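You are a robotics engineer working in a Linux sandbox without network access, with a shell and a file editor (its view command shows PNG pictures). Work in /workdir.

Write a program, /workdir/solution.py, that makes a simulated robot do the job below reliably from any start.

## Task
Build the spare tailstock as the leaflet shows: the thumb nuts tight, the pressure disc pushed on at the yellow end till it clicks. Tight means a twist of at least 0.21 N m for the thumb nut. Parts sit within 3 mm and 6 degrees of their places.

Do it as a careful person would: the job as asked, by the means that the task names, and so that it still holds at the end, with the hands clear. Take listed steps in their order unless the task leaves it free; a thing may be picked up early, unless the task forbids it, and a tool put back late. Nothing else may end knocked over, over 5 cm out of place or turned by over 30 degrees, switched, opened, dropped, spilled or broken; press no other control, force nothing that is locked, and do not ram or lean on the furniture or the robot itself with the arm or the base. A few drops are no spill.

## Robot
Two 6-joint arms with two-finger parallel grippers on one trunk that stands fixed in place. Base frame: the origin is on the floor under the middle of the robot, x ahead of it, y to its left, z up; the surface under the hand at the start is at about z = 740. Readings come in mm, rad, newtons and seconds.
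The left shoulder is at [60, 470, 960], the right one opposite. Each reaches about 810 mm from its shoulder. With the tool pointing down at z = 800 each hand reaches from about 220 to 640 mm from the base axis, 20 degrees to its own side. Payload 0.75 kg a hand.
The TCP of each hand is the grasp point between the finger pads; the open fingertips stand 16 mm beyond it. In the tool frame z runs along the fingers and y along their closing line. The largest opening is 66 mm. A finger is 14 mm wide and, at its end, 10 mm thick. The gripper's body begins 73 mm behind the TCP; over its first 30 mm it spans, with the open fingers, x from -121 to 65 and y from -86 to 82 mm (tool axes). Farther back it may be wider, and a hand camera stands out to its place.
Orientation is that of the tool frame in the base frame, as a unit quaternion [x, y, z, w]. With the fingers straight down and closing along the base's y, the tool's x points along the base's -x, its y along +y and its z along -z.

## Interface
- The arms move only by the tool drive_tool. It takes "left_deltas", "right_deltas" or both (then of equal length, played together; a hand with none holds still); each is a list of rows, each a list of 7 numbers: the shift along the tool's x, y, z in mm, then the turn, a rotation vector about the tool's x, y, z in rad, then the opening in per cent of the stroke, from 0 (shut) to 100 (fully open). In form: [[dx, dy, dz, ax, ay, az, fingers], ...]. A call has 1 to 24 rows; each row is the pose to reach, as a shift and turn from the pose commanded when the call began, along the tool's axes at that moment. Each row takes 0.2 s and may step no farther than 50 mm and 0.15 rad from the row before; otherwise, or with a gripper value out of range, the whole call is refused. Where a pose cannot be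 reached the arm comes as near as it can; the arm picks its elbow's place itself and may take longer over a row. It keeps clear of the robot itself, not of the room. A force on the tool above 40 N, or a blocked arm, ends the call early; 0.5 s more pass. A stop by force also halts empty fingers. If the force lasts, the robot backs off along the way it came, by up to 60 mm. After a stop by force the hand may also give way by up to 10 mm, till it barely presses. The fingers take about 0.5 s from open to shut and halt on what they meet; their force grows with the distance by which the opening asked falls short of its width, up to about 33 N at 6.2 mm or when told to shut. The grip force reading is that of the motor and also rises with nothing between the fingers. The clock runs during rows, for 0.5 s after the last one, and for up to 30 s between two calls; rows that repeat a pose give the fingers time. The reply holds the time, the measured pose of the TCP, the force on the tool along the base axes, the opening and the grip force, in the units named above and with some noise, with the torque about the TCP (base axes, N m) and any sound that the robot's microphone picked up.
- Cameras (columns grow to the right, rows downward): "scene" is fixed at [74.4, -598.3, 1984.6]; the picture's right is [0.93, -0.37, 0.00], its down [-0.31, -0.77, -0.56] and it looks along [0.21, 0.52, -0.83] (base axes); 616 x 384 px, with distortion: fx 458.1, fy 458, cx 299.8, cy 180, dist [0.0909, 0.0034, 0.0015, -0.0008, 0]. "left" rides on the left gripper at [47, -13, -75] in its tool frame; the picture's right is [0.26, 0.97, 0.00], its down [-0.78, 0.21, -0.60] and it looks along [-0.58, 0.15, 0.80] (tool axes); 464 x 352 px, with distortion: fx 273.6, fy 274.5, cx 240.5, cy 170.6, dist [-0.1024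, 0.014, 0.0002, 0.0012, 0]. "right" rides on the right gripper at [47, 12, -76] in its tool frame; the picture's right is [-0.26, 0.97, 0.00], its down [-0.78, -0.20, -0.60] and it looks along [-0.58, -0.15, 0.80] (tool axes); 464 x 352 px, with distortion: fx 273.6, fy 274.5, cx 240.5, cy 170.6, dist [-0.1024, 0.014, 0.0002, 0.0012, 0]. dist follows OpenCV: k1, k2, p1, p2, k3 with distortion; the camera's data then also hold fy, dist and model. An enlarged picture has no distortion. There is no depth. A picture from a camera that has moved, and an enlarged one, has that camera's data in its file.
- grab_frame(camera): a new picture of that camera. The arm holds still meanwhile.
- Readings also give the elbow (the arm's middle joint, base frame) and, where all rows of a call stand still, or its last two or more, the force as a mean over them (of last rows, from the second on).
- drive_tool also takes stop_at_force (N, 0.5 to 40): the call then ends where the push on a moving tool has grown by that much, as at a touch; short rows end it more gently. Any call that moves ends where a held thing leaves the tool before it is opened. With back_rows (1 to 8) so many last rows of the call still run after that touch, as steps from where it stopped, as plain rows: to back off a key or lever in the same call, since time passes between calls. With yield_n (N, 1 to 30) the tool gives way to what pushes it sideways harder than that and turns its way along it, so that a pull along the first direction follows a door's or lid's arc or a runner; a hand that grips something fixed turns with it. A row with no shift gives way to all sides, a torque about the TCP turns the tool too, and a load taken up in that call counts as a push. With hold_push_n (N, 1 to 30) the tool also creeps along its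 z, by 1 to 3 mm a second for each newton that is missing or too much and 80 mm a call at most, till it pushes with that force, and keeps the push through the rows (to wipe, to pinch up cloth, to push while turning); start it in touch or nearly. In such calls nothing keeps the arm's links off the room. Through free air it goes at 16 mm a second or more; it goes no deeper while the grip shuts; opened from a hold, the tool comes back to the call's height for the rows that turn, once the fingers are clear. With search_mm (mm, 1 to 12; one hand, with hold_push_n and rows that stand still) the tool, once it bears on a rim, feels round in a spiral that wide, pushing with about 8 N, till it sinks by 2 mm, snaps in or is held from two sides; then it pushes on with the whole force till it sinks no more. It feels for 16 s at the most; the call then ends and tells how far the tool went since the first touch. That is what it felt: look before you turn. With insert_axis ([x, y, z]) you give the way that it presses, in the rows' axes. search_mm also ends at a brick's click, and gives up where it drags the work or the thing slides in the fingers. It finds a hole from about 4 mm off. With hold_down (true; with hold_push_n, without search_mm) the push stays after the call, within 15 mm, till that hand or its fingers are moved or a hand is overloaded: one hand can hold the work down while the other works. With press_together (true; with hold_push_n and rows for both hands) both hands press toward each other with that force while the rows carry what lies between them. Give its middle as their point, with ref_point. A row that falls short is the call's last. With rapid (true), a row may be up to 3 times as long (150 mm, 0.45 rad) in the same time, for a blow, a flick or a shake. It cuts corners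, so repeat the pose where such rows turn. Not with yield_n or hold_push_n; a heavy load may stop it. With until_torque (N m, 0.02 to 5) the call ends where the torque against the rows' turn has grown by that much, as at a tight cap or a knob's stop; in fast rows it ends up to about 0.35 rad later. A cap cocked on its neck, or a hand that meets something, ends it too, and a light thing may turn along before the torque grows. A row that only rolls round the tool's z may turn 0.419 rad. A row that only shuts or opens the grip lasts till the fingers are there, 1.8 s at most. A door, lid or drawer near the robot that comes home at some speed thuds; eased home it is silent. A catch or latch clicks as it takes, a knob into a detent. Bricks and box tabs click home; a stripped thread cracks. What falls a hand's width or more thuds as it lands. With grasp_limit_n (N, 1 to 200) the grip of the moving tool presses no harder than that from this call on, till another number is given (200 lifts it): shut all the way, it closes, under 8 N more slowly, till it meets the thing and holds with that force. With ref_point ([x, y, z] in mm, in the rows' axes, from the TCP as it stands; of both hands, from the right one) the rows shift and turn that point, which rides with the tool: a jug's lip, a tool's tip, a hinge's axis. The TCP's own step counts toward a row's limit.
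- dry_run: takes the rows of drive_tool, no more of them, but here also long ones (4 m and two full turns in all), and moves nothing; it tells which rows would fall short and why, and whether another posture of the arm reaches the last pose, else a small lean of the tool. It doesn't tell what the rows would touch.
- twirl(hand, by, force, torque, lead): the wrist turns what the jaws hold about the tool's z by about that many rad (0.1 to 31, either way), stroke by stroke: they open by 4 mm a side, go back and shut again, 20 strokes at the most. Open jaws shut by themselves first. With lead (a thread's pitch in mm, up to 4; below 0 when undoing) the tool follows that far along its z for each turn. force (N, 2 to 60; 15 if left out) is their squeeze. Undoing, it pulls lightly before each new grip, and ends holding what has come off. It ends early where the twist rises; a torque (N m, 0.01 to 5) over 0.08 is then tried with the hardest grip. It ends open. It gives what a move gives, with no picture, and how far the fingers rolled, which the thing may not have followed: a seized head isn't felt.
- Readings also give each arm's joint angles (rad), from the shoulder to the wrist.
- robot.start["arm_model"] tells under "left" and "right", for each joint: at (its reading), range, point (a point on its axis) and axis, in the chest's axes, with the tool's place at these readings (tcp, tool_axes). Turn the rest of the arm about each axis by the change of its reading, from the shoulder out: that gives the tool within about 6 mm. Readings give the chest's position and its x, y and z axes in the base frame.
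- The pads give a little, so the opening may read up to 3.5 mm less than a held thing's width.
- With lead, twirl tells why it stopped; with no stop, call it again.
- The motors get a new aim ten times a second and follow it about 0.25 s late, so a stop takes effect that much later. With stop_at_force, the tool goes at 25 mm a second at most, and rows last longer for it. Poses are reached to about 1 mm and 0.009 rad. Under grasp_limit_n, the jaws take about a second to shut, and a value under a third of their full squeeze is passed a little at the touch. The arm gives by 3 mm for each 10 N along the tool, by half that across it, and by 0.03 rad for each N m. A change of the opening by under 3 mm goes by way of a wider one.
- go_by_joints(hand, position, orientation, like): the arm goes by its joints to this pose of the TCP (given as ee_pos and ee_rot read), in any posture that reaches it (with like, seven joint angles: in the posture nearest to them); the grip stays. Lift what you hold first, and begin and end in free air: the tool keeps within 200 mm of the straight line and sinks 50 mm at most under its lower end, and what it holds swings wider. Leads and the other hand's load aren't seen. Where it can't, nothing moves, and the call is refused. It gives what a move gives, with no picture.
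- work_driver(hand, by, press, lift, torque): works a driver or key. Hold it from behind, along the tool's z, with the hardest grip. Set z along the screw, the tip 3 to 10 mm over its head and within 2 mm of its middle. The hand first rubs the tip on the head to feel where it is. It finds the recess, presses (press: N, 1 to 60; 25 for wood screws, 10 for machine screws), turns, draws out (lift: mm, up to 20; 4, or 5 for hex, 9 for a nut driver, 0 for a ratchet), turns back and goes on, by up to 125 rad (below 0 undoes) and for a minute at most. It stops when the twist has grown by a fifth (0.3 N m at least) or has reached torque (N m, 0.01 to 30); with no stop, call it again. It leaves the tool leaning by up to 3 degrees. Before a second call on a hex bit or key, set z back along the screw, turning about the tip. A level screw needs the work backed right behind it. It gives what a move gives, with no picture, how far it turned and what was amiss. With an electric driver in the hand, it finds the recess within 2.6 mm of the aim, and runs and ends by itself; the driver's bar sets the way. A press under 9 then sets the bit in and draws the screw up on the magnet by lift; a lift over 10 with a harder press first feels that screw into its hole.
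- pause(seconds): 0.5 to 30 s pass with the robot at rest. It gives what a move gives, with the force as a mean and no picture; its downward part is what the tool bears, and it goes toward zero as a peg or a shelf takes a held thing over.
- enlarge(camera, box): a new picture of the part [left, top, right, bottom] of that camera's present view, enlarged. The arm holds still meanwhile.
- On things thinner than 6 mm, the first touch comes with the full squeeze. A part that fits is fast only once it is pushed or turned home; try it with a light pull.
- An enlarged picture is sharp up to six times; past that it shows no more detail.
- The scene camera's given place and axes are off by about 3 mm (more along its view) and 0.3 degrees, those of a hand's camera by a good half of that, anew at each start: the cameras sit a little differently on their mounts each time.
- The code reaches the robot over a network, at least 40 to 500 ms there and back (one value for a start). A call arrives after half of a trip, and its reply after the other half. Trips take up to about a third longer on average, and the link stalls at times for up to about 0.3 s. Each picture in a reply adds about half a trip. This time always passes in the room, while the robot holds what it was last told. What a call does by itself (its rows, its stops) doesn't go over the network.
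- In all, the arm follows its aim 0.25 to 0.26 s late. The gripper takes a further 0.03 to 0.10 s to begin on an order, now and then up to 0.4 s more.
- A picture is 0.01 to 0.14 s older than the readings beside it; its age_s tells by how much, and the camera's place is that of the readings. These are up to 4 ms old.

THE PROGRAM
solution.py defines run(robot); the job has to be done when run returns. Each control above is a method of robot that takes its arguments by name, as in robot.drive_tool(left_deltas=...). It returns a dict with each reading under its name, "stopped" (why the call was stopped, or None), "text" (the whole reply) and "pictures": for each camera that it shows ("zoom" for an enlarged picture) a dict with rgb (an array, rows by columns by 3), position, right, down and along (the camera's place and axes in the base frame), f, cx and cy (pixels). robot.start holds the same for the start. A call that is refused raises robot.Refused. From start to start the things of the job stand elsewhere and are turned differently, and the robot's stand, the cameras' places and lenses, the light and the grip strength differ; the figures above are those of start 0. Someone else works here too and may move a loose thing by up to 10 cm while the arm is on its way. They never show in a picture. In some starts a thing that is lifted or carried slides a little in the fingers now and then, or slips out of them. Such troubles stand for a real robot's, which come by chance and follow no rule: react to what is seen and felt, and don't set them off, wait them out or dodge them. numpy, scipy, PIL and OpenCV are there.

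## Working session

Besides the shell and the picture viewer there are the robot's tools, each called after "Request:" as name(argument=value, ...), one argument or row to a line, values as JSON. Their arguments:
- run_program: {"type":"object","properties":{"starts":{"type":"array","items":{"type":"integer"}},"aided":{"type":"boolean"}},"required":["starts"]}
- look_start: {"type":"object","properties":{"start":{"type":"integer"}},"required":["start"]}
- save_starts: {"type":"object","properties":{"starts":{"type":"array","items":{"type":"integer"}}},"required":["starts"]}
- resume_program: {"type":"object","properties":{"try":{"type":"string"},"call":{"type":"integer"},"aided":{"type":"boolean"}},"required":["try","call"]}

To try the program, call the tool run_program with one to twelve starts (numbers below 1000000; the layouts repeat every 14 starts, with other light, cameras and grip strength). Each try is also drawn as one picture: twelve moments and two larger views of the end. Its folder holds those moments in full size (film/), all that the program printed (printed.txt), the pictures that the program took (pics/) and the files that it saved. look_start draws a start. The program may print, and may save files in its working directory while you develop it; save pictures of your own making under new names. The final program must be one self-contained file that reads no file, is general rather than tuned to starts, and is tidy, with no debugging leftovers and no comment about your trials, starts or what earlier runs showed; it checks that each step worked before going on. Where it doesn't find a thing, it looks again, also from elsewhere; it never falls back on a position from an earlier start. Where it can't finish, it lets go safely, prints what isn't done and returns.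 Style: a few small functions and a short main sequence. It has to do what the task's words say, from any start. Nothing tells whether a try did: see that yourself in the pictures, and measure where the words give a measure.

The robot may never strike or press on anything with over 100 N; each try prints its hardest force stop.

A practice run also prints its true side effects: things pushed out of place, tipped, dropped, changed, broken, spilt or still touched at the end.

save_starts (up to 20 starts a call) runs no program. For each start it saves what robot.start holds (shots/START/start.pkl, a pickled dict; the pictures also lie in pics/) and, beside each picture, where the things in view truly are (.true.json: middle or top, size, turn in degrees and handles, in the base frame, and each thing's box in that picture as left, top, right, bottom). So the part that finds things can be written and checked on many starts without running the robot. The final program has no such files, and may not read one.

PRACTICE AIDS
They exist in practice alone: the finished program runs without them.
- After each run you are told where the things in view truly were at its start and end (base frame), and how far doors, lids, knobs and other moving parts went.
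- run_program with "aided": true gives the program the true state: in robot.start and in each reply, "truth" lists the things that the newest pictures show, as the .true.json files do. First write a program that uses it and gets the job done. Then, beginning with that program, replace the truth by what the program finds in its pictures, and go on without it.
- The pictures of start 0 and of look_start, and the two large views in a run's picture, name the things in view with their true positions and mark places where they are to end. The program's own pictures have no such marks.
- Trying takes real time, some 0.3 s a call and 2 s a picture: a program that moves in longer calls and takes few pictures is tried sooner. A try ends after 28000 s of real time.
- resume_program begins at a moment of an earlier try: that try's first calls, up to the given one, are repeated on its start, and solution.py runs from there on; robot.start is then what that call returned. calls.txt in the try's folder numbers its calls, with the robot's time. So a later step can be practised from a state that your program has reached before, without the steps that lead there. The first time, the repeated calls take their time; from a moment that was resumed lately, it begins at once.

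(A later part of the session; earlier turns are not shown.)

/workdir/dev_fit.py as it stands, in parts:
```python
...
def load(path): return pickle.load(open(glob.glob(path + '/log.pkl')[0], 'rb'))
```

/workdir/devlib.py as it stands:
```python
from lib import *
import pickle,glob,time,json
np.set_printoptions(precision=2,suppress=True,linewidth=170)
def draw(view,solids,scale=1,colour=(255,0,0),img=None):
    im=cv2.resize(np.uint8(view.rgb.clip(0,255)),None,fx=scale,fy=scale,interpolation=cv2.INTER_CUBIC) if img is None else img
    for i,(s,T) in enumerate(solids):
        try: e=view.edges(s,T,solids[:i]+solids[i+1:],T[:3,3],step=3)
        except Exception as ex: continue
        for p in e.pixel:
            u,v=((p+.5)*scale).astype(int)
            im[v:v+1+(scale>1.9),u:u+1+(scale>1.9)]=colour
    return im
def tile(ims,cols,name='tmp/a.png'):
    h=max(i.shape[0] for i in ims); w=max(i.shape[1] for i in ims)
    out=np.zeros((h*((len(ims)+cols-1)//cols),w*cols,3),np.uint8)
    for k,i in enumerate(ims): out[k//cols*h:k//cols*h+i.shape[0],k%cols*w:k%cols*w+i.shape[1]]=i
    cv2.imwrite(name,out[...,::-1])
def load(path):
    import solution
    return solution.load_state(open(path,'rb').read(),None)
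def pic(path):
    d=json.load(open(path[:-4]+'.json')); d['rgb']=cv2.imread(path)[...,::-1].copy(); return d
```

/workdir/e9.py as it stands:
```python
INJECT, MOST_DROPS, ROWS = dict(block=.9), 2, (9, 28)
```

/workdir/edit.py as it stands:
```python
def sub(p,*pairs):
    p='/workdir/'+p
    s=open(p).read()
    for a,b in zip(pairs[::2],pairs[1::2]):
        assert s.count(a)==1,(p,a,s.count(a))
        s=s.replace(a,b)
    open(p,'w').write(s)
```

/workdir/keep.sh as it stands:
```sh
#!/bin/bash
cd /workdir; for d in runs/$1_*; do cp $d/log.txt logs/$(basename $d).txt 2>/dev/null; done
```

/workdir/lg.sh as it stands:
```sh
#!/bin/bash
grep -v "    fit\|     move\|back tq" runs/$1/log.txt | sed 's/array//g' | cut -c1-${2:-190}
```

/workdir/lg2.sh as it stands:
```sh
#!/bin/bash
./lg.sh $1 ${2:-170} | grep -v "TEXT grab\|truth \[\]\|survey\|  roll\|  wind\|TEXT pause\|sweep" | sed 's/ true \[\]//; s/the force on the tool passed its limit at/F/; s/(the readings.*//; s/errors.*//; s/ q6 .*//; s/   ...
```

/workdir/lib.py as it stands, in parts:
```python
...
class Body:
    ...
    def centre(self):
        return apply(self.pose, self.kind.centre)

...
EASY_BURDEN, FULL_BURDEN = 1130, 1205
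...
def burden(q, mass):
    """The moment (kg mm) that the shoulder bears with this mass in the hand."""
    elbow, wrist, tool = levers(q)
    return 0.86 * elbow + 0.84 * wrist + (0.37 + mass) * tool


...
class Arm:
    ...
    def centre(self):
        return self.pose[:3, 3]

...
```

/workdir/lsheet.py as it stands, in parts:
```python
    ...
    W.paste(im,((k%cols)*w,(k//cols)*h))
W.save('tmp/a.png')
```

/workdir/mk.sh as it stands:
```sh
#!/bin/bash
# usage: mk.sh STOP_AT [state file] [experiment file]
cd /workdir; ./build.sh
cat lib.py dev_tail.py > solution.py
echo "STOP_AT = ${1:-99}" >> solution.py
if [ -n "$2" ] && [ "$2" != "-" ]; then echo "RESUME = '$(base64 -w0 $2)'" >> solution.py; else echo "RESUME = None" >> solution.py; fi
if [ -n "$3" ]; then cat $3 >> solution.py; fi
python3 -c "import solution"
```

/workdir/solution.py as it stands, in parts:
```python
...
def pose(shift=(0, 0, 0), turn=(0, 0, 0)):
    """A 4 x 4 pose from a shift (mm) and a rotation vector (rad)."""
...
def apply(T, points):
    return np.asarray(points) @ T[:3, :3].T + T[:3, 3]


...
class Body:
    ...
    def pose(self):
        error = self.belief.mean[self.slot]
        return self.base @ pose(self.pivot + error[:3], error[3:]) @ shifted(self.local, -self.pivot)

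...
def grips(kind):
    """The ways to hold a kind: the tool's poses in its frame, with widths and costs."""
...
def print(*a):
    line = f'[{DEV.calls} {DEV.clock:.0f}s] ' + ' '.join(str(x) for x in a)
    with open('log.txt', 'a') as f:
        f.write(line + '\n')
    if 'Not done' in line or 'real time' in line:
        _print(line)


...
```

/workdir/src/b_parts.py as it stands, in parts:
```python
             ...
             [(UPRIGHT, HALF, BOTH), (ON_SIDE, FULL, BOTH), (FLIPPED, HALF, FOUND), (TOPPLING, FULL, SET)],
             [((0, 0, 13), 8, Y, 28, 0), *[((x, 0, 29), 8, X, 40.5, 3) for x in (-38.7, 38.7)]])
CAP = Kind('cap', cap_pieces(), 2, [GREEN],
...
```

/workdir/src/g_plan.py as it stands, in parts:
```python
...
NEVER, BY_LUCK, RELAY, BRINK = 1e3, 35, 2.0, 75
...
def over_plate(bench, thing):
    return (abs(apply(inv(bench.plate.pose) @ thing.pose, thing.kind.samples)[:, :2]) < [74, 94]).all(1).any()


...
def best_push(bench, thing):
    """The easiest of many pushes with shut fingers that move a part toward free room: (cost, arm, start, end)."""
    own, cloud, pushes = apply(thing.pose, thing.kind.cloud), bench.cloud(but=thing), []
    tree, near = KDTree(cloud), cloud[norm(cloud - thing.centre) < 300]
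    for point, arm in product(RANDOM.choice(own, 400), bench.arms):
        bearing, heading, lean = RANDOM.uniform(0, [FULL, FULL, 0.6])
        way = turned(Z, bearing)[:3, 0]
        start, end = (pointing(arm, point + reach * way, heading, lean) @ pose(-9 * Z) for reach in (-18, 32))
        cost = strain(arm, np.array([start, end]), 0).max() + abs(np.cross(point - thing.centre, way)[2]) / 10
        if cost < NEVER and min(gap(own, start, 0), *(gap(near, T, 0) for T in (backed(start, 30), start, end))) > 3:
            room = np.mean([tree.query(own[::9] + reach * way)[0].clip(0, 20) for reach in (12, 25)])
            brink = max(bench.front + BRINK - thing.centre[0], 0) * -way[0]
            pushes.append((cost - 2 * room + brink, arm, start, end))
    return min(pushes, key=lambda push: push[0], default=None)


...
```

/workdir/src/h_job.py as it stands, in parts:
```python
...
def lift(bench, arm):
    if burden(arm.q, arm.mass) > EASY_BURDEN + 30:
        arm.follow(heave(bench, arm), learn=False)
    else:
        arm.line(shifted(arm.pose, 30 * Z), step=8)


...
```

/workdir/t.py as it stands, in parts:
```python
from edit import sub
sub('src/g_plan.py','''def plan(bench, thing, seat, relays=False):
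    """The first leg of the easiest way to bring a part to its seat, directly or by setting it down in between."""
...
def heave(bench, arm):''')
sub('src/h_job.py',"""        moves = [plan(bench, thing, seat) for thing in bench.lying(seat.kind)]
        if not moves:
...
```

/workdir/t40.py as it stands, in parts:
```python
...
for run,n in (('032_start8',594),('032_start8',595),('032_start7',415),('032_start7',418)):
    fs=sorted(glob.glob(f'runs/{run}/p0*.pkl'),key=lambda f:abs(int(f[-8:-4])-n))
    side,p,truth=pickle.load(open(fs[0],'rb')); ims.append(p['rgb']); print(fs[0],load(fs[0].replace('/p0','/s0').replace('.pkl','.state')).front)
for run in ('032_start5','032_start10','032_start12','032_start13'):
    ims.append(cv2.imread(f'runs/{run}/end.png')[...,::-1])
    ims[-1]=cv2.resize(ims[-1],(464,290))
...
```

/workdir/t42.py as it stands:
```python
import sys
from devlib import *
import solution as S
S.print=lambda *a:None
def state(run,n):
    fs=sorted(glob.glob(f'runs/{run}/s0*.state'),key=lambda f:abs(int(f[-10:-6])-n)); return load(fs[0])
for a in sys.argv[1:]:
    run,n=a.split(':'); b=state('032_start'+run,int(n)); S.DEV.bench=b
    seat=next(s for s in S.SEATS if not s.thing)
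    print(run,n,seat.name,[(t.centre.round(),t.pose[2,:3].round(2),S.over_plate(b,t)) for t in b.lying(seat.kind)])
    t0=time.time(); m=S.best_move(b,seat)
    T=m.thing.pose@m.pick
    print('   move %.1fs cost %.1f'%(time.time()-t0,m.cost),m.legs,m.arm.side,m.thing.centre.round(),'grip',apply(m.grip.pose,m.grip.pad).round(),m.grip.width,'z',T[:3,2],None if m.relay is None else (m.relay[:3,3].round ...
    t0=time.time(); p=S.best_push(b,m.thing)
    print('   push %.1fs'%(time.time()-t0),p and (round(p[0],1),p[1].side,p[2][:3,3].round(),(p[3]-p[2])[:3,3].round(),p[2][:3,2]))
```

```bash
cd /workdir; ./keep.sh 033; cat > lg3.sh <<'E'
#!/bin/bash
./lg2.sh $1 ${2:-130} | grep -v "confirm\|TEXT\|again\|INJECT" | sed "s/bearing //g; s/tool z/z/; s/inspect/insp/; s/\.0,/,/g; s/\. / /g; s/\.\]/]/g; s/^\[\([0-9]*\) [0-9]*s\]/\1/" | awk '/taken True/{next} {print}'
E
chmod +x lg3.sh; for s in 0 7; do echo "### $s"; ./lg3.sh 033_start$s | tac | sed '/=====/q' | tac | head -34; done
```

```text
### 0
83 ===== 1 a block real 349 
87 insp block left [496 288 755] -> [(([494 , 286.2, 757.3]), -0.0)]
87 take block left at [494 286 757] z [ 0 -0.28 -0.96] cost 40.2 legs 2 w 40.5 relay [412 320 754]
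102 insp block left [431 330 754] -> [(([429 , 330.3, 753.8]), -0.0)]
102 take block left at [429 330 754] z [-0.22 -0.13 -0.97] cost 40.2 legs 2 w 40.5 relay [460 348 754]
109 SLIPPED block from [459 302 793] at [458 302 867] w 54.1 rows 52
117 search [458 302 740] [('block', (([427., 331., 754]), -0.0))]
121 insp block left [427 331 754] -> [(([425.9, 332 , 753.8]), -0.0)]
121 take block left at [426 332 754] z [-0.24 -0.1 -0.97] cost 40.2 legs 2 w 40.5 relay [450 279 754]
128 SLIPPED block from [452 299 792] at [490 311 784] w 54.6 rows 17
136 search [490 311 740] [('block', (([459., 286., 754]), 0.0))]
139 insp block left [459 286 754] -> [(([459 , 285 , 754.1]), -0.0)]
139 take block left at [459 285 754] z [ 0.07 -0.25 -0.97] cost 40.2 legs 2 w 40.5 relay [450 279 754]
154 insp block left [452 299 754] -> [(([450.3, 299.7, 753.8]), -0.0)]
154 take block left at [450 300 754] z [-0 -0.26 -0.97] cost 40.2 legs 2 w 40.5 relay [450 279 754]
169 insp block left [451 300 754] -> [(([450.7, 299.7, 754 ]), -0.0)]
169 take block left at [451 300 754] z [-0 -0.26 -0.97] cost 40.2 legs 2 w 40.5 relay [440 279 754]
184 insp block left [442 300 754] -> [(([440.8, 299.3, 754 ]), -0.0)]
184 take block left at [441 299 754] z [-0 -0.26 -0.97] cost 40.2 legs 2 w 40.5 relay [440 279 754]
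199 insp block left [441 299 754] -> [(([440.1, 299.3, 754 ]), -0.0)]
199 take block left at [440 299 754] z [-0 -0.26 -0.97] cost 40.2 legs 2 w 40.5 relay [440 279 754]
214 insp block left [441 299 754] -> [(([440., 299., 754]), -0.0)]
214 take block left at [440 299 754] z [-0 -0.26 -0.97] cost 40.2 legs 2 w 40.5 relay [440 279 754]
230 insp block left [440 300 754] -> [(([439.6, 299.9, 754 ]), -0.0)]
230 take block left at [440 300 754] z [-0 -0.26 -0.97] cost 40.2 legs 2 w 40.5 relay [440 279 754]
245 insp block left [440 300 754] -> [(([438.9, 300.7, 753.7]), -0.0)]
245 take block left at [439 301 754] z [-0 -0.26 -0.97] cost 40.2 legs 2 w 40.5 relay [440 279 754]
260 insp block left [442 300 754] -> [(([440.6, 299.5, 754 ]), -0.0)]
260 take block left at [441 300 754] z [-0 -0.26 -0.97] cost 40.2 legs 2 w 40.5 relay [440 279 754]
275 insp block left [440 299 754] -> [(([438.6, 299.9, 753.8]), -0.0)]
275 take block left at [439 300 754] z [-0 -0.26 -0.97] cost 40.2 legs 2 w 40.5 relay [440 279 754]
290 insp block left [441 300 754] -> [(([440.8, 299.9, 754 ]), -0.0)]
290 take block left at [441 300 754] z [-0 -0.26 -0.97] cost 40.2 legs 2 w 40.5 relay [440 279 754]
305 insp block left [443 300 754] -> [(([441.8, 300.4, 753.9]), -0.0)]
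### 7
66 ===== 1 a block real 338 
69 insp block left [308 281 761] -> [(([325.7, 379.1, 761 ]), 1.0)]
72 insp block left [326 379 761] -> [(([323.3, 378.3, 759.9]), 1.0)]
72 take block left at [323 378 760] z [-0.01 0 -1 ] cost 2.1 legs 1 w 28 relay None
79 SLIPPED block from [326 378 792] at [431 274 880] w 41.8 rows 12
82 truth [('block', [439, 150, 777.0], -90, 0), ('block', [383, 441, 754.0], -156, 90)]
86 search [431 274 740] [('block', (([383., 449., 754]), -0.0))]
89 insp block left [383 449 754] -> [(([382.9, 446.6, 754 ]), -0.0)]
89 take block left at [383 447 754] z [-0.04 0.26 -0.97] cost 40.2 legs 2 w 40.5 relay [350 39 754]
96 SLIPPED block from [423 442 791] at [423 301 889] w 54.6 rows 32
99 truth [('block', [439, 150, 777.0], -90, 0), ('block', [401, 369, 754.0], -137, 90)]
103 search [423 301 740] [('block', (([401., 376., 754]), -0.0))]
106 insp block left [401 376 754] -> [(([402.1, 375.3, 753.9]), -0.0)]
106 take block left at [402 375 754] z [ 0.19 0.18 -0.97] cost 40.3 legs 2 w 40.5 relay [350 81 754]
121 insp block left [351 59 754] -> [(([349.6, 60.6, 754 ]), -0.0)]
121 take block left at [350 61 754] z [ 0 0.26 -0.97] cost 40.2 legs 2 w 40.5 relay [350 81 754]
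136 insp block left [351 60 754] -> [(([351.3, 59.8, 754 ]), -0.0)]
136 take block left at [351 60 754] z [ 0 0.26 -0.97] cost 40.2 legs 2 w 40.5 relay [350 81 754]
151 insp block left [351 58 754] -> [(([351.4, 59.5, 754.1]), -0.0)]
151 take block left at [351 60 754] z [-0 0.26 -0.97] cost 40.2 legs 2 w 40.5 relay [350 81 754]
166 insp block left [350 59 754] -> [(([350.3, 61.3, 754.1]), -0.0)]
166 take block left at [350 61 754] z [-0 0.26 -0.97] cost 40.2 legs 2 w 40.5 relay [350 81 754]
181 insp block left [351 58 754] -> [(([351.1, 60.2, 753.9]), -0.0)]
181 take block left at [351 60 754] z [ 0 0.26 -0.97] cost 40.2 legs 2 w 40.5 relay [350 81 754]
196 insp block left [350 59 754] -> [(([351.3, 60.2, 754.2]), -0.0)]
196 take block left at [351 60 754] z [ 0 0.26 -0.97] cost 40.2 legs 2 w 40.5 relay [350 81 754]
211 insp block left [351 58 754] -> [(([350.7, 59.7, 754 ]), -0.0)]
211 take block left at [351 60 754] z [ 0 0.26 -0.97] cost 40.2 legs 2 w 40.5 relay [350 81 754]
226 insp block left [350 58 754] -> [(([350 , 60.6, 753.9]), -0.0)]
226 take block left at [350 61 754] z [ 0 0.26 -0.97] cost 40.2 legs 2 w 40.5 relay [350 81 754]
241 insp block left [351 58 754] -> [(([350.5, 59.9, 753.9]), -0.0)]
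241 take block left at [350 60 754] z [-0 0.26 -0.97] cost 40.2 legs 2 w 40.5 relay [350 81 754]
256 insp block left [351 58 754] -> [(([351.7, 59.6, 754 ]), -0.0)]
256 take block left at [352 60 754] z [-0 0.26 -0.97] cost 40.2 legs 2 w 40.5 relay [350 81 754]
```

```bash
cd /workdir; for s in 4 5 8 11 13; do echo "### $s"; ./lg3.sh 033_start$s | tac | sed '/=====/q' | tac | head -24; done
```

```text
### 4
27 ===== 0 a block real 123 
29 insp block left [350 433 761] -> [(([352.1, 430.6, 761 ]), 1.0)]
29 take block left at [352 431 761] z [-0 -0 -1] cost 2.1 legs 1 w 28 relay None
36 SLIPPED block from [351 431 790] at [444 187 878] w 41.9 rows 13
49 search [444 187 740] [('block', (([449., 394., 754]), 0.0))]
52 insp block left [346 557 761] -> [(([345.3, 555.5, 761 ]), 1.0)]
52 take block left at [345 555 761] z [-0 0 -1] cost 2.1 legs 1 w 28 relay None
59 SLIPPED block from [356 560 795] at [440 149 883] w 41.6 rows 18
66 search [440 149 740] [('block', (([436., 117., 769]), -0.0))]
71 insp block right [436 117 769] -> [(([436.2, 115 , 767.8]), 0.0)]
71 take block right at [436 115 768] z [-0.08 0.62 -0.78] cost 13.7 legs 2 w 40.5 relay [320 110 740]
78 heave 1169 -> 1182 6
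80 STOPPED drive_tool stopped in row 6 (right hand): F 40 N 
81 STOPPED drive_tool stopped in row 6 (right hand): F 40 N 
82 STOPPED drive_tool stopped in row 5 (right hand): F 40 N 
84 STOPPED drive_tool stopped in row 7 (right hand): F 40 N 
85 STOPPED drive_tool stopped in row 6 (right hand): F 40 N 
95 insp block left [414 123 761] -> [(([424.8, 105.7, 769.2]), -0.0)]
101 insp block right [425 106 769] -> [(([424.6, 103.8, 768.9]), -0.0)]
101 take block right at [425 104 769] z [ 0.01 0.31 -0.95] cost 21.6 legs 3 w 40.5 relay [ 362 -280 754]
108 heave 1181 -> 1127 20
109 STOPPED drive_tool stopped in row 12 (right hand): the held thing left the tool; the commanded pose is now the measured
109 SLIPPED block from [398 75 776] at [472 21 824] w 0.0 rows 24
120 search [472 21 740] [('block', (([478., 78., 758]), -0.0))]
### 5
163 ===== 1 a block real 1076 
166 insp block left [301 331 754] -> [(([299 , 332.1, 753.9]), -0.0)]
166 take block left at [299 332 754] z [ 0.56 0.32 -0.77] cost 13.0 legs 1 w 40.5 relay None
173 SLIPPED block from [307 288 789] at [428 209 894] w 54.1 rows 23
176 truth [('block', [390, 99, 777.0], 90, 0), ('block', [299, 287, 754.0], -40, 90)]
182 search [428 209 740] [('block', (([297., 290., 754]), -0.0))]
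185 insp block left [297 290 754] -> [(([297 , 288.6, 753.9]), -0.0)]
188 search [297 289 740] [('block', (([296., 290., 754]), 0.0))]
191 insp block left [296 290 754] -> [(([297.1, 288.5, 754 ]), 0.0)]
191 NUDGE block [297 289 754] [ 0 -1 0]
198 search [297 289 740] [('block', (([298., 273., 754]), 0.0))]
201 insp block left [298 273 754] -> [(([300 , 271.2, 754 ]), -0.0)]
204 search [300 271 740] [('block', (([298., 274., 754]), 0.0))]
207 insp block left [298 274 754] -> [(([299.5, 272 , 754 ]), 0.0)]
207 NUDGE block [299 272 754] [ 0 -1 0]
214 search [299 272 740] [('block', (([260., 260., 754]), 0.0))]
217 insp block left [260 260 754] -> [(([261.8, 258.1, 754 ]), -0.0)]
220 search [262 258 740] [('block', (([260., 259., 754]), 0.0))]
223 insp block left [260 259 754] -> [(([261.1, 259.3, 754 ]), 0.0)]
223 NUDGE block [261 259 754] [ 0 -1 0]
230 search [261 259 740] [('block', (([230., 244., 754]), 0.0))]
233 insp block left [230 244 754] -> [(([230 , 243.8, 753.9]), -0.0)]
240 search [230 244 740] [('block', (([231., 243., 754]), -0.0))]
242 insp block left [231 243 754] -> []
### 8
85 ===== 1 a block real 379 
88 insp block left [314 272 761] -> [(([314.1, 271.4, 761 ]), 1.0)]
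88 take block left at [314 271 761] z [-0 -0 -1] cost 5.0 legs 1 w 40.5 relay None
95 SLIPPED block from [354 277 807] at [357 250 894] w 55.2 rows 34
102 search [357 250 740] [('block', (([337., 209., 769]), -0.0))]
105 insp block left [337 209 769] -> [(([337.5, 208.6, 769.2]), -0.0)]
108 search [337 209 740] [('block', (([339., 208., 768]), -0.0))]
111 insp block left [339 208 768] -> [(([338.9, 207.5, 768.6]), -0.0)]
111 NUDGE block [339 208 769] [ 0.01 1 -0 ]
114 search [339 208 740] [('block', (([339., 208., 769]), -0.0))]
116 insp block left [339 208 769] -> []
157 search [339 208 769] [('block', None)]
200 search [339 208 769] [('block', (([331., 206., 802]), -0.1))]
205 insp block left [331 206 802] -> []
252 search [331 206 802] [('block', None)]
299 search [331 206 802] [('block', None)]
346 search [331 206 802] [('block', None)]
393 search [331 206 802] [('block', None)]
393 Stopped: found no part for it that can be picked up Not done: a block, a lower shell, a lower shell, the spindle, an 
394 real time 1924
### 11
206 ===== 1 a block real 1070 
253 search [439 99 781] [('block', (([446., 36., 776]), 1.0))]
255 insp block left [446 36 776] -> []
303 search [446 36 776] [('block', None)]
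352 search [446 36 776] [('block', None)]
401 search [446 36 776] [('block', None)]
450 search [446 36 776] [('block', None)]
450 Stopped: found no part for it that can be picked up Not done: a block, a lower shell, a lower shell, the spindle, an 
451 real time 1969
### 13
168 ===== 1 a block real 1071 
171 insp block left [492 -28 761] -> [(([490.9, -28.6, 760.9]), 1.0)]
171 take block left at [491 -29 761] z [ 0.26 -0.05 -0.97] cost 9.2 legs 1 w 40.5 relay None
173 taken False width 51.9 of 40.5
177 insp block left [491 -29 761] -> [(([490.7, -27.2, 760.4]), 1.0)]
177 take block left at [491 -27 760] z [ 0.17 -0.13 -0.98] cost 10.1 legs 1 w 40.5 relay None
184 taken False width 48.7 of 40.5
191 insp block right [492 -28 760] -> [(([491.7, -27.9, 761 ]), 1.0)]
191 take block right at [492 -28 761] z [ 0.26 -0.02 -0.97] cost 10.3 legs 2 w 40.5 relay [300 -80 740]
199 SLIPPED block from [487 -66 808] at [423 -55 904] w 54.3 rows 30
206 search [423 -55 740] [('block', (([507., -31., 760]), 0.3))]
209 insp block right [507 -31 760] -> [(([507.4, -31.4, 762.3]), 0.3)]
212 search [507 -31 740] [('block', (([508., -30., 762]), 0.3))]
215 insp block right [508 -30 762] -> [(([506.6, -31.7, 762 ]), 0.3)]
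215 NUDGE block [507 -32 762] [-0.07 -0.96 0.27]
226 search [507 -32 740] [('block', (([533., 1., 757]), 0.1))]
231 insp block left [533 1 757] -> [(([527.5, 1.5, 762.7]), 0.1)]
236 insp block right [527 2 763] -> [(([529.4, -2.4, 763.3]), 0.1)]
241 search [529 -2 740] [('block', (([528., -1., 763]), 0.1))]
244 insp block right [528 -1 763] -> [(([531.1, 0.3, 759 ]), 0.2)]
244 NUDGE block [531 0 759] [-0.1 -0.98 0.17]
301 search [531 0 740] [('block', (([503., -30., 797]), 0.2))]
304 insp block right [503 -30 797] -> []
360 search [503 -30 797] [('block', None)]
```

```bash
cd /workdir; export OMP_NUM_THREADS=1 OPENBLAS_NUM_THREADS=1; cat > ov2.py <<'E'
"""overlays from several runs: RUN start:n ..."""
import sys,cv2,numpy as np,glob
ims=[]
for a in sys.argv[2:]:
    s,n=a.split(':'); d=f'runs/{sys.argv[1]}_start{s}'
    if n=='e': im=cv2.imread(d+'/end.png')
    elif n=='E': im=cv2.imread(d+'/end_scene.png')
    elif n[0]=='p':
        import pickle
        f=min(glob.glob(d+'/p0*.pkl'),key=lambda f:abs(int(f[-8:-4])-int(n[1:]))); n=f[-9:-4]; im=pickle.load(open(f,'rb'))[1]['rgb'][...,::-1].copy()
    else:
        n=min((int(f[-8:-4]) for f in glob.glob(d+'/o*.jpg')),key=lambda k:abs(k-int(n))); im=cv2.imread(f'{d}/o{n:04d}.jpg')
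    im=cv2.resize(im,(464,int(464*im.shape[0]/im.shape[1])),interpolation=cv2.INTER_AREA); cv2.putText(im,f'{s}:{n}',(5,20),0,.6,(0,255,255),2); ims.append(im)
cols=min(4,len(ims)); h=max(i.shape[0] for i in ims); w=464
out=np.zeros((h*((len(ims)+cols-1)//cols),w*cols,3),np.uint8)
for k,i in enumerate(ims): out[k//cols*h:k//cols*h+i.shape[0],k%cols*w:k%cols*w+i.shape[1]]=i
cv2.imwrite('tmp/a.png',out)
E
python3 ov2.py 033 5:p184 5:p222 5:p242 8:p104 8:p116 11:e 11:p255 13:p170 13:172 13:p208 13:e 4:e; ./lg3.sh 033_start11 | sed -n '/===== 0/,/===== 1/p' | head -30
```

```text
29 ===== 0 a block real 140 
31 insp block left [313 214 761] -> [(([302 , 230.3, 761 ]), 1.0)]
31 take block left at [302 230 761] z [ 0.02 0.08 -1 ] cost 2.3 legs 1 w 28 relay None
38 SLIPPED block from [302 229 791] at [392 114 882] w 41.6 rows 16
87 search [392 114 740] [('block', None)]
90 insp block left [499 419 761] -> [(([498.5, 421.1, 760.9]), 1.0)]
90 take block left at [498 421 761] z [-0.07 0.05 -1 ] cost 2.3 legs 1 w 28 relay None
97 SLIPPED block from [500 419 788] at [522 290 846] w 41.8 rows 37
141 search [522 290 740] [('block', (([559., 350., 756]), -0.0)), ('block', None)]
146 insp block left [559 350 756] -> [(([556.4, 350.7, 757.3]), -0.0)]
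146 take block left at [556 351 757] z [-0.19 -0.21 -0.96] cost 16.2 legs 3 w 40.5 relay [490 312 754]
161 insp block left [500 330 754] -> [(([499.8, 331.4, 753.9]), 0.0)]
161 take block left at [500 331 754] z [-0.33 -0.55 -0.77] cost 10.7 legs 2 w 40.5 relay [350 330 740]
177 insp block left [351 331 761] -> [(([351.4, 331.7, 760.9]), 1.0)]
177 take block left at [351 332 761] z [-0.09 -0.01 -1 ] cost 2.2 legs 1 w 28 relay None
203 mounted True [-0.02 0.21 1.13 -0.08 -0.18 -0.09] tool [ 0.27 0.37 17.97]
206 SEATED leave True [ 0.73 -0.23 0.56 -0.01 -0.51 -0.3 ] tool [ 0.96 -1.98 62.61]
206 ===== 1 a block real 1070 
```

View /workdir/tmp/a.png

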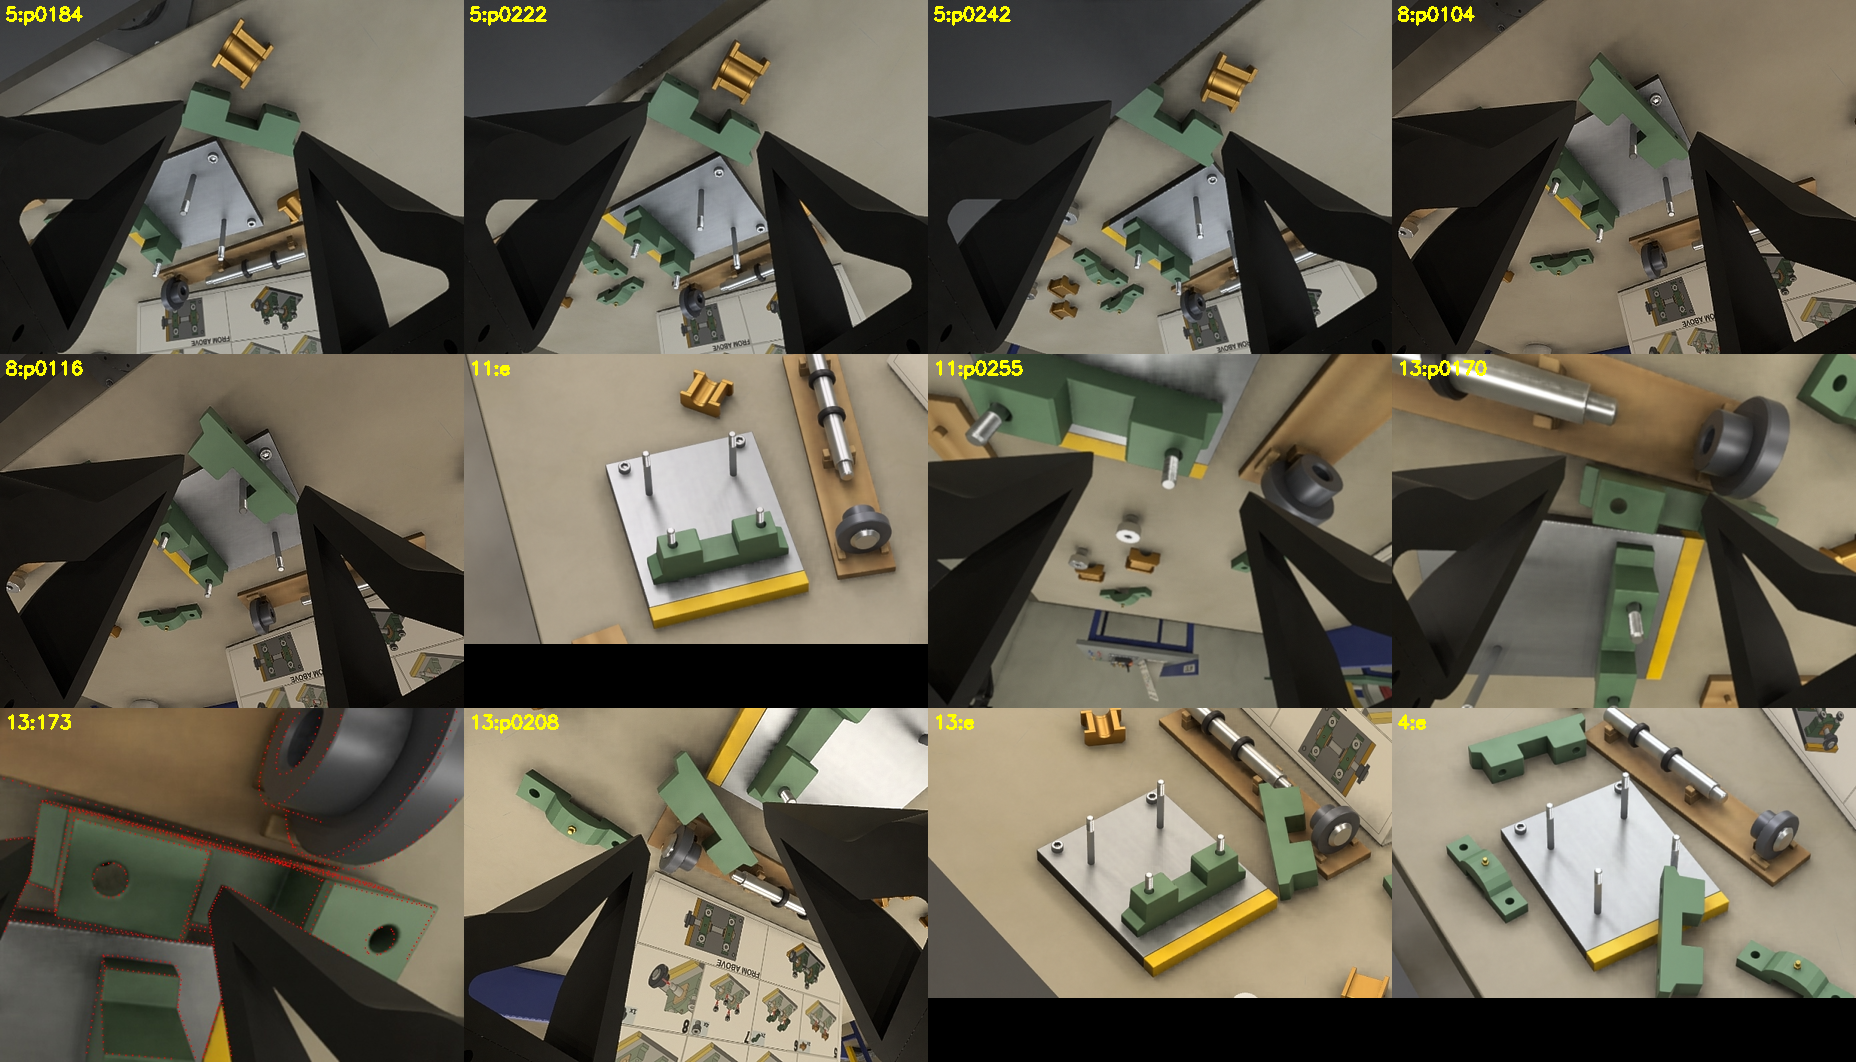

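```bash
cd /workdir; export OMP_NUM_THREADS=1 OPENBLAS_NUM_THREADS=1; cat > t43.py <<'E'
import sys
from devlib import *
import solution as S
S.print=lambda *a:None
for k in (S.BLOCK,S.CAP,S.SHELL,S.NUT):
    d={}
    for g in S.grips(k):
        key=(tuple(apply(g.pose,g.pad).round().astype(int).tolist()),g.width,round(g.pose[2,1]))
        z=g.pose[:3,2]; d.setdefault(key,[]).append(round(np.degrees(np.arctan2(z[1] if abs(g.pose[0,1])>.5 else z[0],-z[2] if abs(g.pose[2,1])<.5 else z[1]))))
    for key,v in d.items():
        v=sorted(v); runs=[]; 
        for a in v:
            if runs and a-runs[-1][1]<=5: runs[-1][1]=a
            else: runs.append([a,a])
        print(k.name,key,runs)
E
python3 t43.py | grep block; sed -i 's/((x, 0, 29), 8, X, 40.5, 3)/((x, 0, 32), 8, X, 40.5, 3)/' src/b_parts.py; ./mk.sh; python3 t43.py; sed -i "s/'032_start'+run/R+'_start'+run/; s/^for a in sys.argv\[1:\]:/R=sys.argv[1]\nfor a in sys.argv[2:]:/" t42.py; python3 t42.py 033 0:139 7:121 5:185 5:217 8:105 13:209 13:244 4:71 4:101
```

```text
block ((0, 0, 13), 28, 0) [[-175, 180]]
block ((-39, 0, 29), 40.5, 0) [[-75, -75], [-15, 15]]
block ((39, 0, 29), 40.5, 0) [[-80, -75], [-60, 10]]
block ((0, 0, 13), 28, 0) [[-175, 180]]
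block ((-39, 0, 32), 40.5, 0) [[-90, 85]]
block ((39, 0, 32), 40.5, 0) [[-100, 85]]
cap ((0, 0, 26), 28, 0) [[-175, -30], [-20, 20], [30, 180]]
cap ((0, 0, 25), 28, 0) [[-25, -25], [25, 25]]
cap ((-45, 0, 12), 28, 0) [[-175, -140], [-70, 180]]
cap ((-22, 0, 12), 28, 0) [[-175, -120], [-100, 180]]
cap ((22, 0, 12), 28, 0) [[-175, 65], [85, 180]]
cap ((45, 0, 12), 28, 0) [[-175, 45], [115, 180]]
cap ((-43, -10, 7), 13.7, -1) [[-175, -175], [-30, -15], [-5, 5], [15, 15], [30, 30], [40, 180]]
cap ((-43, -9, 7), 13.7, -1) [[-10, -10], [10, 10], [20, 25], [35, 35]]
cap ((-43, -10, 7), 13.7, 1) [[-175, -175], [-35, -35], [-25, -25], [-15, 5], [15, 20], [30, 40], [50, 180]]
cap ((-43, -9, 7), 13.7, 1) [[-30, -30], [-20, -20], [10, 10], [25, 25], [45, 45]]
cap ((43, -10, 7), 13.7, -1) [[-175, -55], [-45, -45], [-35, -15], [-5, 5], [15, 15], [30, 30], [175, 180]]
cap ((43, -9, 7), 13.7, -1) [[-50, -50], [-40, -40], [-10, -10], [10, 10], [20, 25]]
cap ((43, -10, 7), 13.7, 1) [[-175, -35], [-25, -25], [-15, 5], [15, 20], [175, 180]]
cap ((43, -9, 7), 13.7, 1) [[-30, -30], [-20, -20], [10, 10], [25, 25]]
shell ((0, 0, 10), 37.2, 0) [[-175, -10], [0, 0], [10, 10], [25, 30], [40, 40], [50, 180]]
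shell ((0, 0, 11), 37.2, 0) [[-5, -5], [5, 5], [15, 20], [35, 35], [45, 45]]
shell ((0, 0, 7), 34.3, 0) [[-175, -160], [-5, 5], [160, 180]]
shell ((0, 0, 12), 34.3, 0) [[-175, -170], [-15, 10], [170, 180]]
shell ((-12, 0, 7), 37.2, 0) [[-175, 180]]
shell ((-12, 0, 14), 37.2, 0) [[-175, 180]]
shell ((12, 0, 7), 37.2, 0) [[-175, 180]]
shell ((12, 0, 14), 37.2, 0) [[-175, 180]]
shell ((0, -13, 7), 46, 0) [[-175, 180]]
shell ((0, -13, 14), 46, 0) [[-175, 180]]
shell ((0, 13, 7), 46, 0) [[-175, 180]]
shell ((0, 13, 14), 46, 0) [[-175, 180]]
nut ((0, 0, 24), 27.2, 0) [[-175, 180]]
nut ((0, 0, 20), 27.2, 0) [[-175, 180]]
nut ((0, 0, 4), 16.8, 0) [[-175, -95], [90, 180]]
0 139 a block [(array([459., 287., 754.]), array([ 0., -1.,  0.]), np.False_)]
   move 4.1s cost 7.2 1 left [459. 287. 754.] grip [-39.   0.  32.] 40.5 z [ 0.19 -0.68 -0.71] None
   push 2.3s (np.float64(-37.0), 'left', array([507., 260., 777.]), array([-26.,  43.,   0.]), array([ 0.02, -0.01, -1.  ]))
7 121 a block [(array([350.,  60., 754.]), array([-0., -1., -0.]), np.False_)]
   move 3.7s cost 7.9 1 left [350.  60. 754.] grip [39.  0. 32.] 40.5 z [ 0.    0.42 -0.91] None
   push 4.2s (np.float64(-37.0), 'left', array([350.,  45., 774.]), array([50., -6.,  0.]), array([ 0.07, -0.11, -0.99]))
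5 185 a block [(array([298., 289., 754.]), array([ 0., -1., -0.]), np.False_)]
   move 4.8s cost 12.3 2 left [298. 289. 754.] grip [-39.   0.  32.] 40.5 z [ 0. -0. -1.] (array([340., 312., 754.]), array([ 0., -1.,  0.]))
   push 1.7s (np.float64(-36.5), 'left', array([334., 274., 777.]), array([-46.,  20.,   0.]), array([ 0.06, -0.04, -1.  ]))
5 217 a block [(array([261., 258., 754.]), array([ 0., -1., -0.]), np.False_)]
   move 5.0s cost 12.2 2 left [261. 258. 754.] grip [-39.   0.  32.] 40.5 z [ 0. -0. -1.] (array([340., 312., 754.]), array([ 0., -1.,  0.]))
   push 1.7s None
8 105 a block [(array([339., 208., 769.]), array([-0., -1., -0.]), np.True_)]
   move 4.7s cost 1002.5 1 left [339. 208. 769.] grip [ 0.  0. 13.] 28 z [-0.17  0.99  0.  ] None
   push 3.4s (np.float64(-26.0), 'left', array([419., 242., 789.]), array([-50.,  -0.,   0.]), array([ 0.12, -0.07, -0.99]))
13 209 a block [(array([507., -31., 762.]), array([0.07, 0.96, 0.26]), np.False_)]
   move 4.2s cost 1005.5 1 left [507. -31. 762.] grip [ 0.  0. 13.] 28 z [-0.78  0.42 -0.47] None
   push 4.1s (np.float64(-22.3), 'right', array([ 498., -111.,  785.]), array([-12.,  48.,   0.]), array([ 0.23,  0.19, -0.96]))
13 244 a block [(array([530.,   1., 758.]), array([-0.11, -0.98,  0.17]), np.False_)]
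   move 3.1s cost 1005.5 1 left [530.   1. 758.] grip [ 0.  0. 13.] 28 z [-0.78  0.5  -0.38] None
   push 3.3s None
4 71 a block [(array([435., 118., 770.]), array([-0.01, -1.  ,  0.01]), np.True_), (array([449., 394., 754.]), array([ 0., -1.,  0.]), np.False_)]
   move 4.6s cost 13.1 2 right [435. 118. 770.] grip [39.  0. 32.] 40.5 z [-0.08  0.63 -0.77] (array([320., 100., 740.]), array([0., 0., 1.]))
   push 5.5s (np.float64(-22.1), 'left', array([349., 142., 792.]), array([ 36., -35.,   0.]), array([ 0.04, -0.05, -1.  ]))
4 101 a block [(array([425., 107., 769.]), array([ 0., -1., -0.]), np.True_), (array([448., 393., 754.]), array([ 0., -1.,  0.]), np.False_)]
   move 7.6s cost 20.3 2 left [425. 107. 769.] grip [39.  0. 32.] 40.5 z [-0.05  0.07 -1.  ] (array([380.,  81., 754.]), array([ 0., -1.,  0.]))
   push 5.1s (np.float64(-23.9), 'left', array([488., 104., 792.]), array([-43.,  25.,   0.]), array([ 0.07, -0.06, -1.  ]))
```

```bash
cd /workdir; export OMP_NUM_THREADS=1 OPENBLAS_NUM_THREADS=1; cat > tmp/ed.py <<'E'
from edit import sub
sub('src/b_parts.py',
"*[((x, 0, 32), 8, X, 40.5, 3) for x in (-38.7, 38.7)]])",
"*[((x, 0, 32), 8, X, 40.5, 3) for x in (-38.7, 38.7)],\n              *[((x, 0, 21), 8, closing, 42, 9) for x in (-28, 28) for closing in (Z, -Z)]])")
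sub('src/g_plan.py',
'''            brink = max(bench.front + BRINK - thing.centre[0], 0) * -way[0]
''','''            brink = max(bench.front + BRINK + 50 - thing.centre[0], 0) * max(-way[0], 0)
''')
sub('src/h_job.py', "    if burden(arm.q, arm.mass) > EASY_BURDEN + 30:", "    if burden(arm.q, arm.mass) > EASY_BURDEN + 30 and not over_plate(bench, arm.held):")
E
python3 tmp/ed.py; ./mk.sh; python3 t42.py 033 5:185 8:105 13:209 13:244; python3 t37.py 033_start5 BLOCK 242 232;  python3 t37.py 033_start8 BLOCK 116; ./lg.sh 033_start5 | sed -n '/^\[233/,/^\[245/p' | cut -c1-150; python3 -c "
from devlib import *
b=load('runs/033_start5/s0242.state'); print(b.front,b.decoys)"
```

```text
5 185 a block [(array([298., 289., 754.]), array([ 0., -1., -0.]), np.False_)]
   move 6.3s cost 12.3 2 left [298. 289. 754.] grip [-39.   0.  32.] 40.5 z [ 0. -0. -1.] (array([340., 312., 754.]), array([ 0., -1.,  0.]))
   push 1.6s None
8 105 a block [(array([339., 208., 769.]), array([-0., -1., -0.]), np.True_)]
   move 5.7s cost 18.1 2 left [339. 208. 769.] grip [-28.   0.  21.] 42 z [-0.  0. -1.] (array([300., 299., 754.]), array([ 0., -1.,  0.]))
   push 2.4s (np.float64(-25.1), 'left', array([271., 167., 792.]), array([45., 22.,  0.]), array([ 0.05, -0.08, -1.  ]))
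13 209 a block [(array([507., -31., 762.]), array([0.07, 0.96, 0.26]), np.False_)]
   move 5.6s cost 28.1 2 left [507. -31. 762.] grip [28.  0. 21.] 42 z [ 0.13 -0.38 -0.92] (array([300., 318., 754.]), array([ 0., -1.,  0.]))
   push 3.4s (np.float64(-22.9), 'right', array([ 510., -100.,  775.]), array([-32.,  38.,   0.]), array([ 0.4 ,  0.33, -0.86]))
13 244 a block [(array([530.,   1., 758.]), array([-0.11, -0.98,  0.17]), np.False_)]
   move 5.0s cost 1005.5 1 left [530.   1. 758.] grip [ 0.  0. 13.] 28 z [-0.78  0.5  -0.38] None
   push 2.7s None
033_start5 242 38 ideas 5.5s found [(array([231., 243., 754.]), False)]
    0.91 share 0.56/147 score 0.70 False [231. 243. 754.] [ 0. -1. -0.]
    0.85 share 0.61/137 score 0.69 True [232. 242. 754.] [ 0.01 -1.   -0.01]
    0.84 share 0.58/143 score 0.71 True [231. 243. 755.] [-0.01  1.   -0.01]
    0.82 share 0.56/139 score 0.72 True [231. 243. 757.] [ 0.01 -1.   -0.02]
033_start5 232 38 ideas 5.6s found [(array([231., 243., 754.]), False)]
    0.91 share 0.56/143 score 0.71 False [231. 243. 754.] [ 0. -1. -0.]
    0.87 share 0.60/139 score 0.74 True [231. 243. 755.] [ 0.   -1.   -0.01]
    0.86 share 0.60/143 score 0.71 True [231. 243. 756.] [-0.01  1.   -0.01]
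    0.85 share 0.59/136 score 0.71 True [230. 243. 756.] [ 0.   -1.   -0.01]
033_start8 116 38 ideas 5.4s found [(array([338., 207., 770.]), True)]
    1.12 share 0.79/134 score 0.86 True [338. 207. 770.] [ 0.01 -1.   -0.  ]
    1.11 share 0.78/117 score 0.86 True [338. 207. 770.] [ 0.  1. -0.]
    1.11 share 0.78/114 score 0.86 True [338. 207. 770.] [-0.  1. -0.]
    1.11 share 0.77/137 score 0.67 False [338. 206. 769.] [ 0. -1. -0.]
[233 734s]   confirm True block  [231. 243. 754.] [231. 243. 754.] [ 0. -1. -0.] true [([232., 243., 754.])]
[233 734s] inspect block left [230. 244. 754.] -> [(([230. , 243.8, 753.9]), -0.0)]
[233 734s] again ['block'] [230. 244. 754.]
[240 759s]   confirm True block  [231. 244. 754.] [231. 243. 754.] [-0. -1. -0.] true [([232., 243., 754.])]
[240 759s] search [230. 244. 740.] [('block', (([231., 243., 754.]), -0.0))]
[242 768s] inspect block left [231. 243. 754.] -> []
[288 884s] survey pla[390 150] spi[546 163] nut[ 287 -130] cap[392 -43] cap[498 -99] she[ 451 -236]F she[452 311] she[ 388 -152]F she[249 310] dis[560
[288 884s] search [231. 243. 754.] [('block', None)]
[337 1025s] survey pla[390 149] spi[546 163] nut[ 286 -130] cap[392 -43] cap[497 -99] she[ 450 -235]F she[452 311] she[ 387 -151]F she[249 310] dis[56
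[337 1025s] search [231. 243. 754.] [('block', None)]
[341 1043s]   confirm True block  [231. 244. 754.] [231. 243. 754.] [-0. -1.  0.] true [([232., 243., 754.])]
[341 1043s] search [231. 243. 754.] [('block', (([231., 243., 754.]), 0.0))]
[343 1057s] inspect block left [231. 243. 754.] -> []
[389 1180s] survey pla[390 150] spi[546 163] nut[ 287 -129] cap[392 -43] cap[497 -98] she[ 451 -235]F she[452 311] she[ 387 -151]F she[249 310] dis[56
[389 1180s] search [231. 243. 754.] [('block', None)]
[438 1318s] survey pla[390 150] spi[546 163] nut[ 286 -129] cap[392 -43] cap[497 -98] she[ 450 -235]F she[451 311] she[ 387 -151]F she[249 310] dis[56
[438 1318s] search [231. 243. 754.] [('block', None)]
[486 1458s] survey pla[390 150] spi[546 163] nut[ 286 -129] cap[392 -43] cap[497 -98] she[ 450 -235]F she[451 311] she[ 387 -151]F she[249 310] dis[56
[486 1458s] search [231. 243. 754.] [('block', None)]
[533 1586s] survey pla[390 150] spi[547 164] nut[ 287 -129] cap[392 -43] cap[497 -98] she[ 451 -235]F she[451 312] she[ 387 -151]F she[249 310] dis[56
[533 1586s] search [231. 243. 754.] [('block', None)]
[533 1586s] Stopped: found no part for it that can be picked up. Not done: a block, a lower shell, a lower shell, the spindle, an upper shell, an uppe
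[534 1586s] real time 2476
209 [array([230.01, 243.75, 753.91])]
```

```bash
cd /workdir && ls && cat build.sh mk.sh && wc -l src/*.py
```

```text
build.sh
crop.py
dev_arm.py
dev_armx.py
dev_fit.py
dev_kin.py
dev_models.py
dev_tail.py
devlib.py
e1.py
e2.py
e3.py
e4.py
e5.py
e6.py
e7.py
e8.py
e9.py
edit.py
exp.py
explib.py
explib2.py
keep.sh
lg.sh
lg2.sh
lg3.sh
lib.py
log.txt
logs
lsheet.py
mk.sh
ortho.py
ov.py
ov2.py
pics
plot.py
runs
sheet.py
shots
solution.py
src
start0
t.py
t1.py
t10.py
t11.py
t12.py
t13.py
t14.py
t15.py
t16.py
t17.py
t18.py
t19.py
t2.py
t20.py
t21.py
t22.py
t23.py
t24.py
t25.py
t26.py
t27.py
t28.py
t29.py
t3.py
t33.py
t34.py
t35.py
t36.py
t37.py
t38.py
t4.py
t40.py
t41.py
t42.py
t43.py
t5.py
t6.py
t7.py
t8.py
t9.py
t_find.py
t_plan.py
tmp
#!/bin/bash
# dev build: library only
cd /workdir; cat src/[a-z]_*.py > lib.py
#!/bin/bash
# usage: mk.sh STOP_AT [state file] [experiment file]
cd /workdir; ./build.sh
cat lib.py dev_tail.py > solution.py
echo "STOP_AT = ${1:-99}" >> solution.py
if [ -n "$2" ] && [ "$2" != "-" ]; then echo "RESUME = '$(base64 -w0 $2)'" >> solution.py; else echo "RESUME = None" >> solution.py; fi
if [ -n "$3" ]; then cat $3 >> solution.py; fi
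python3 -c "import solution"
  161 src/a_geom.py
  165 src/b_parts.py
  280 src/c_sight.py
  298 src/d_arm.py
   93 src/e_bench.py
  214 src/f_find.py
  206 src/g_plan.py
  385 src/h_job.py
 1802 total
```

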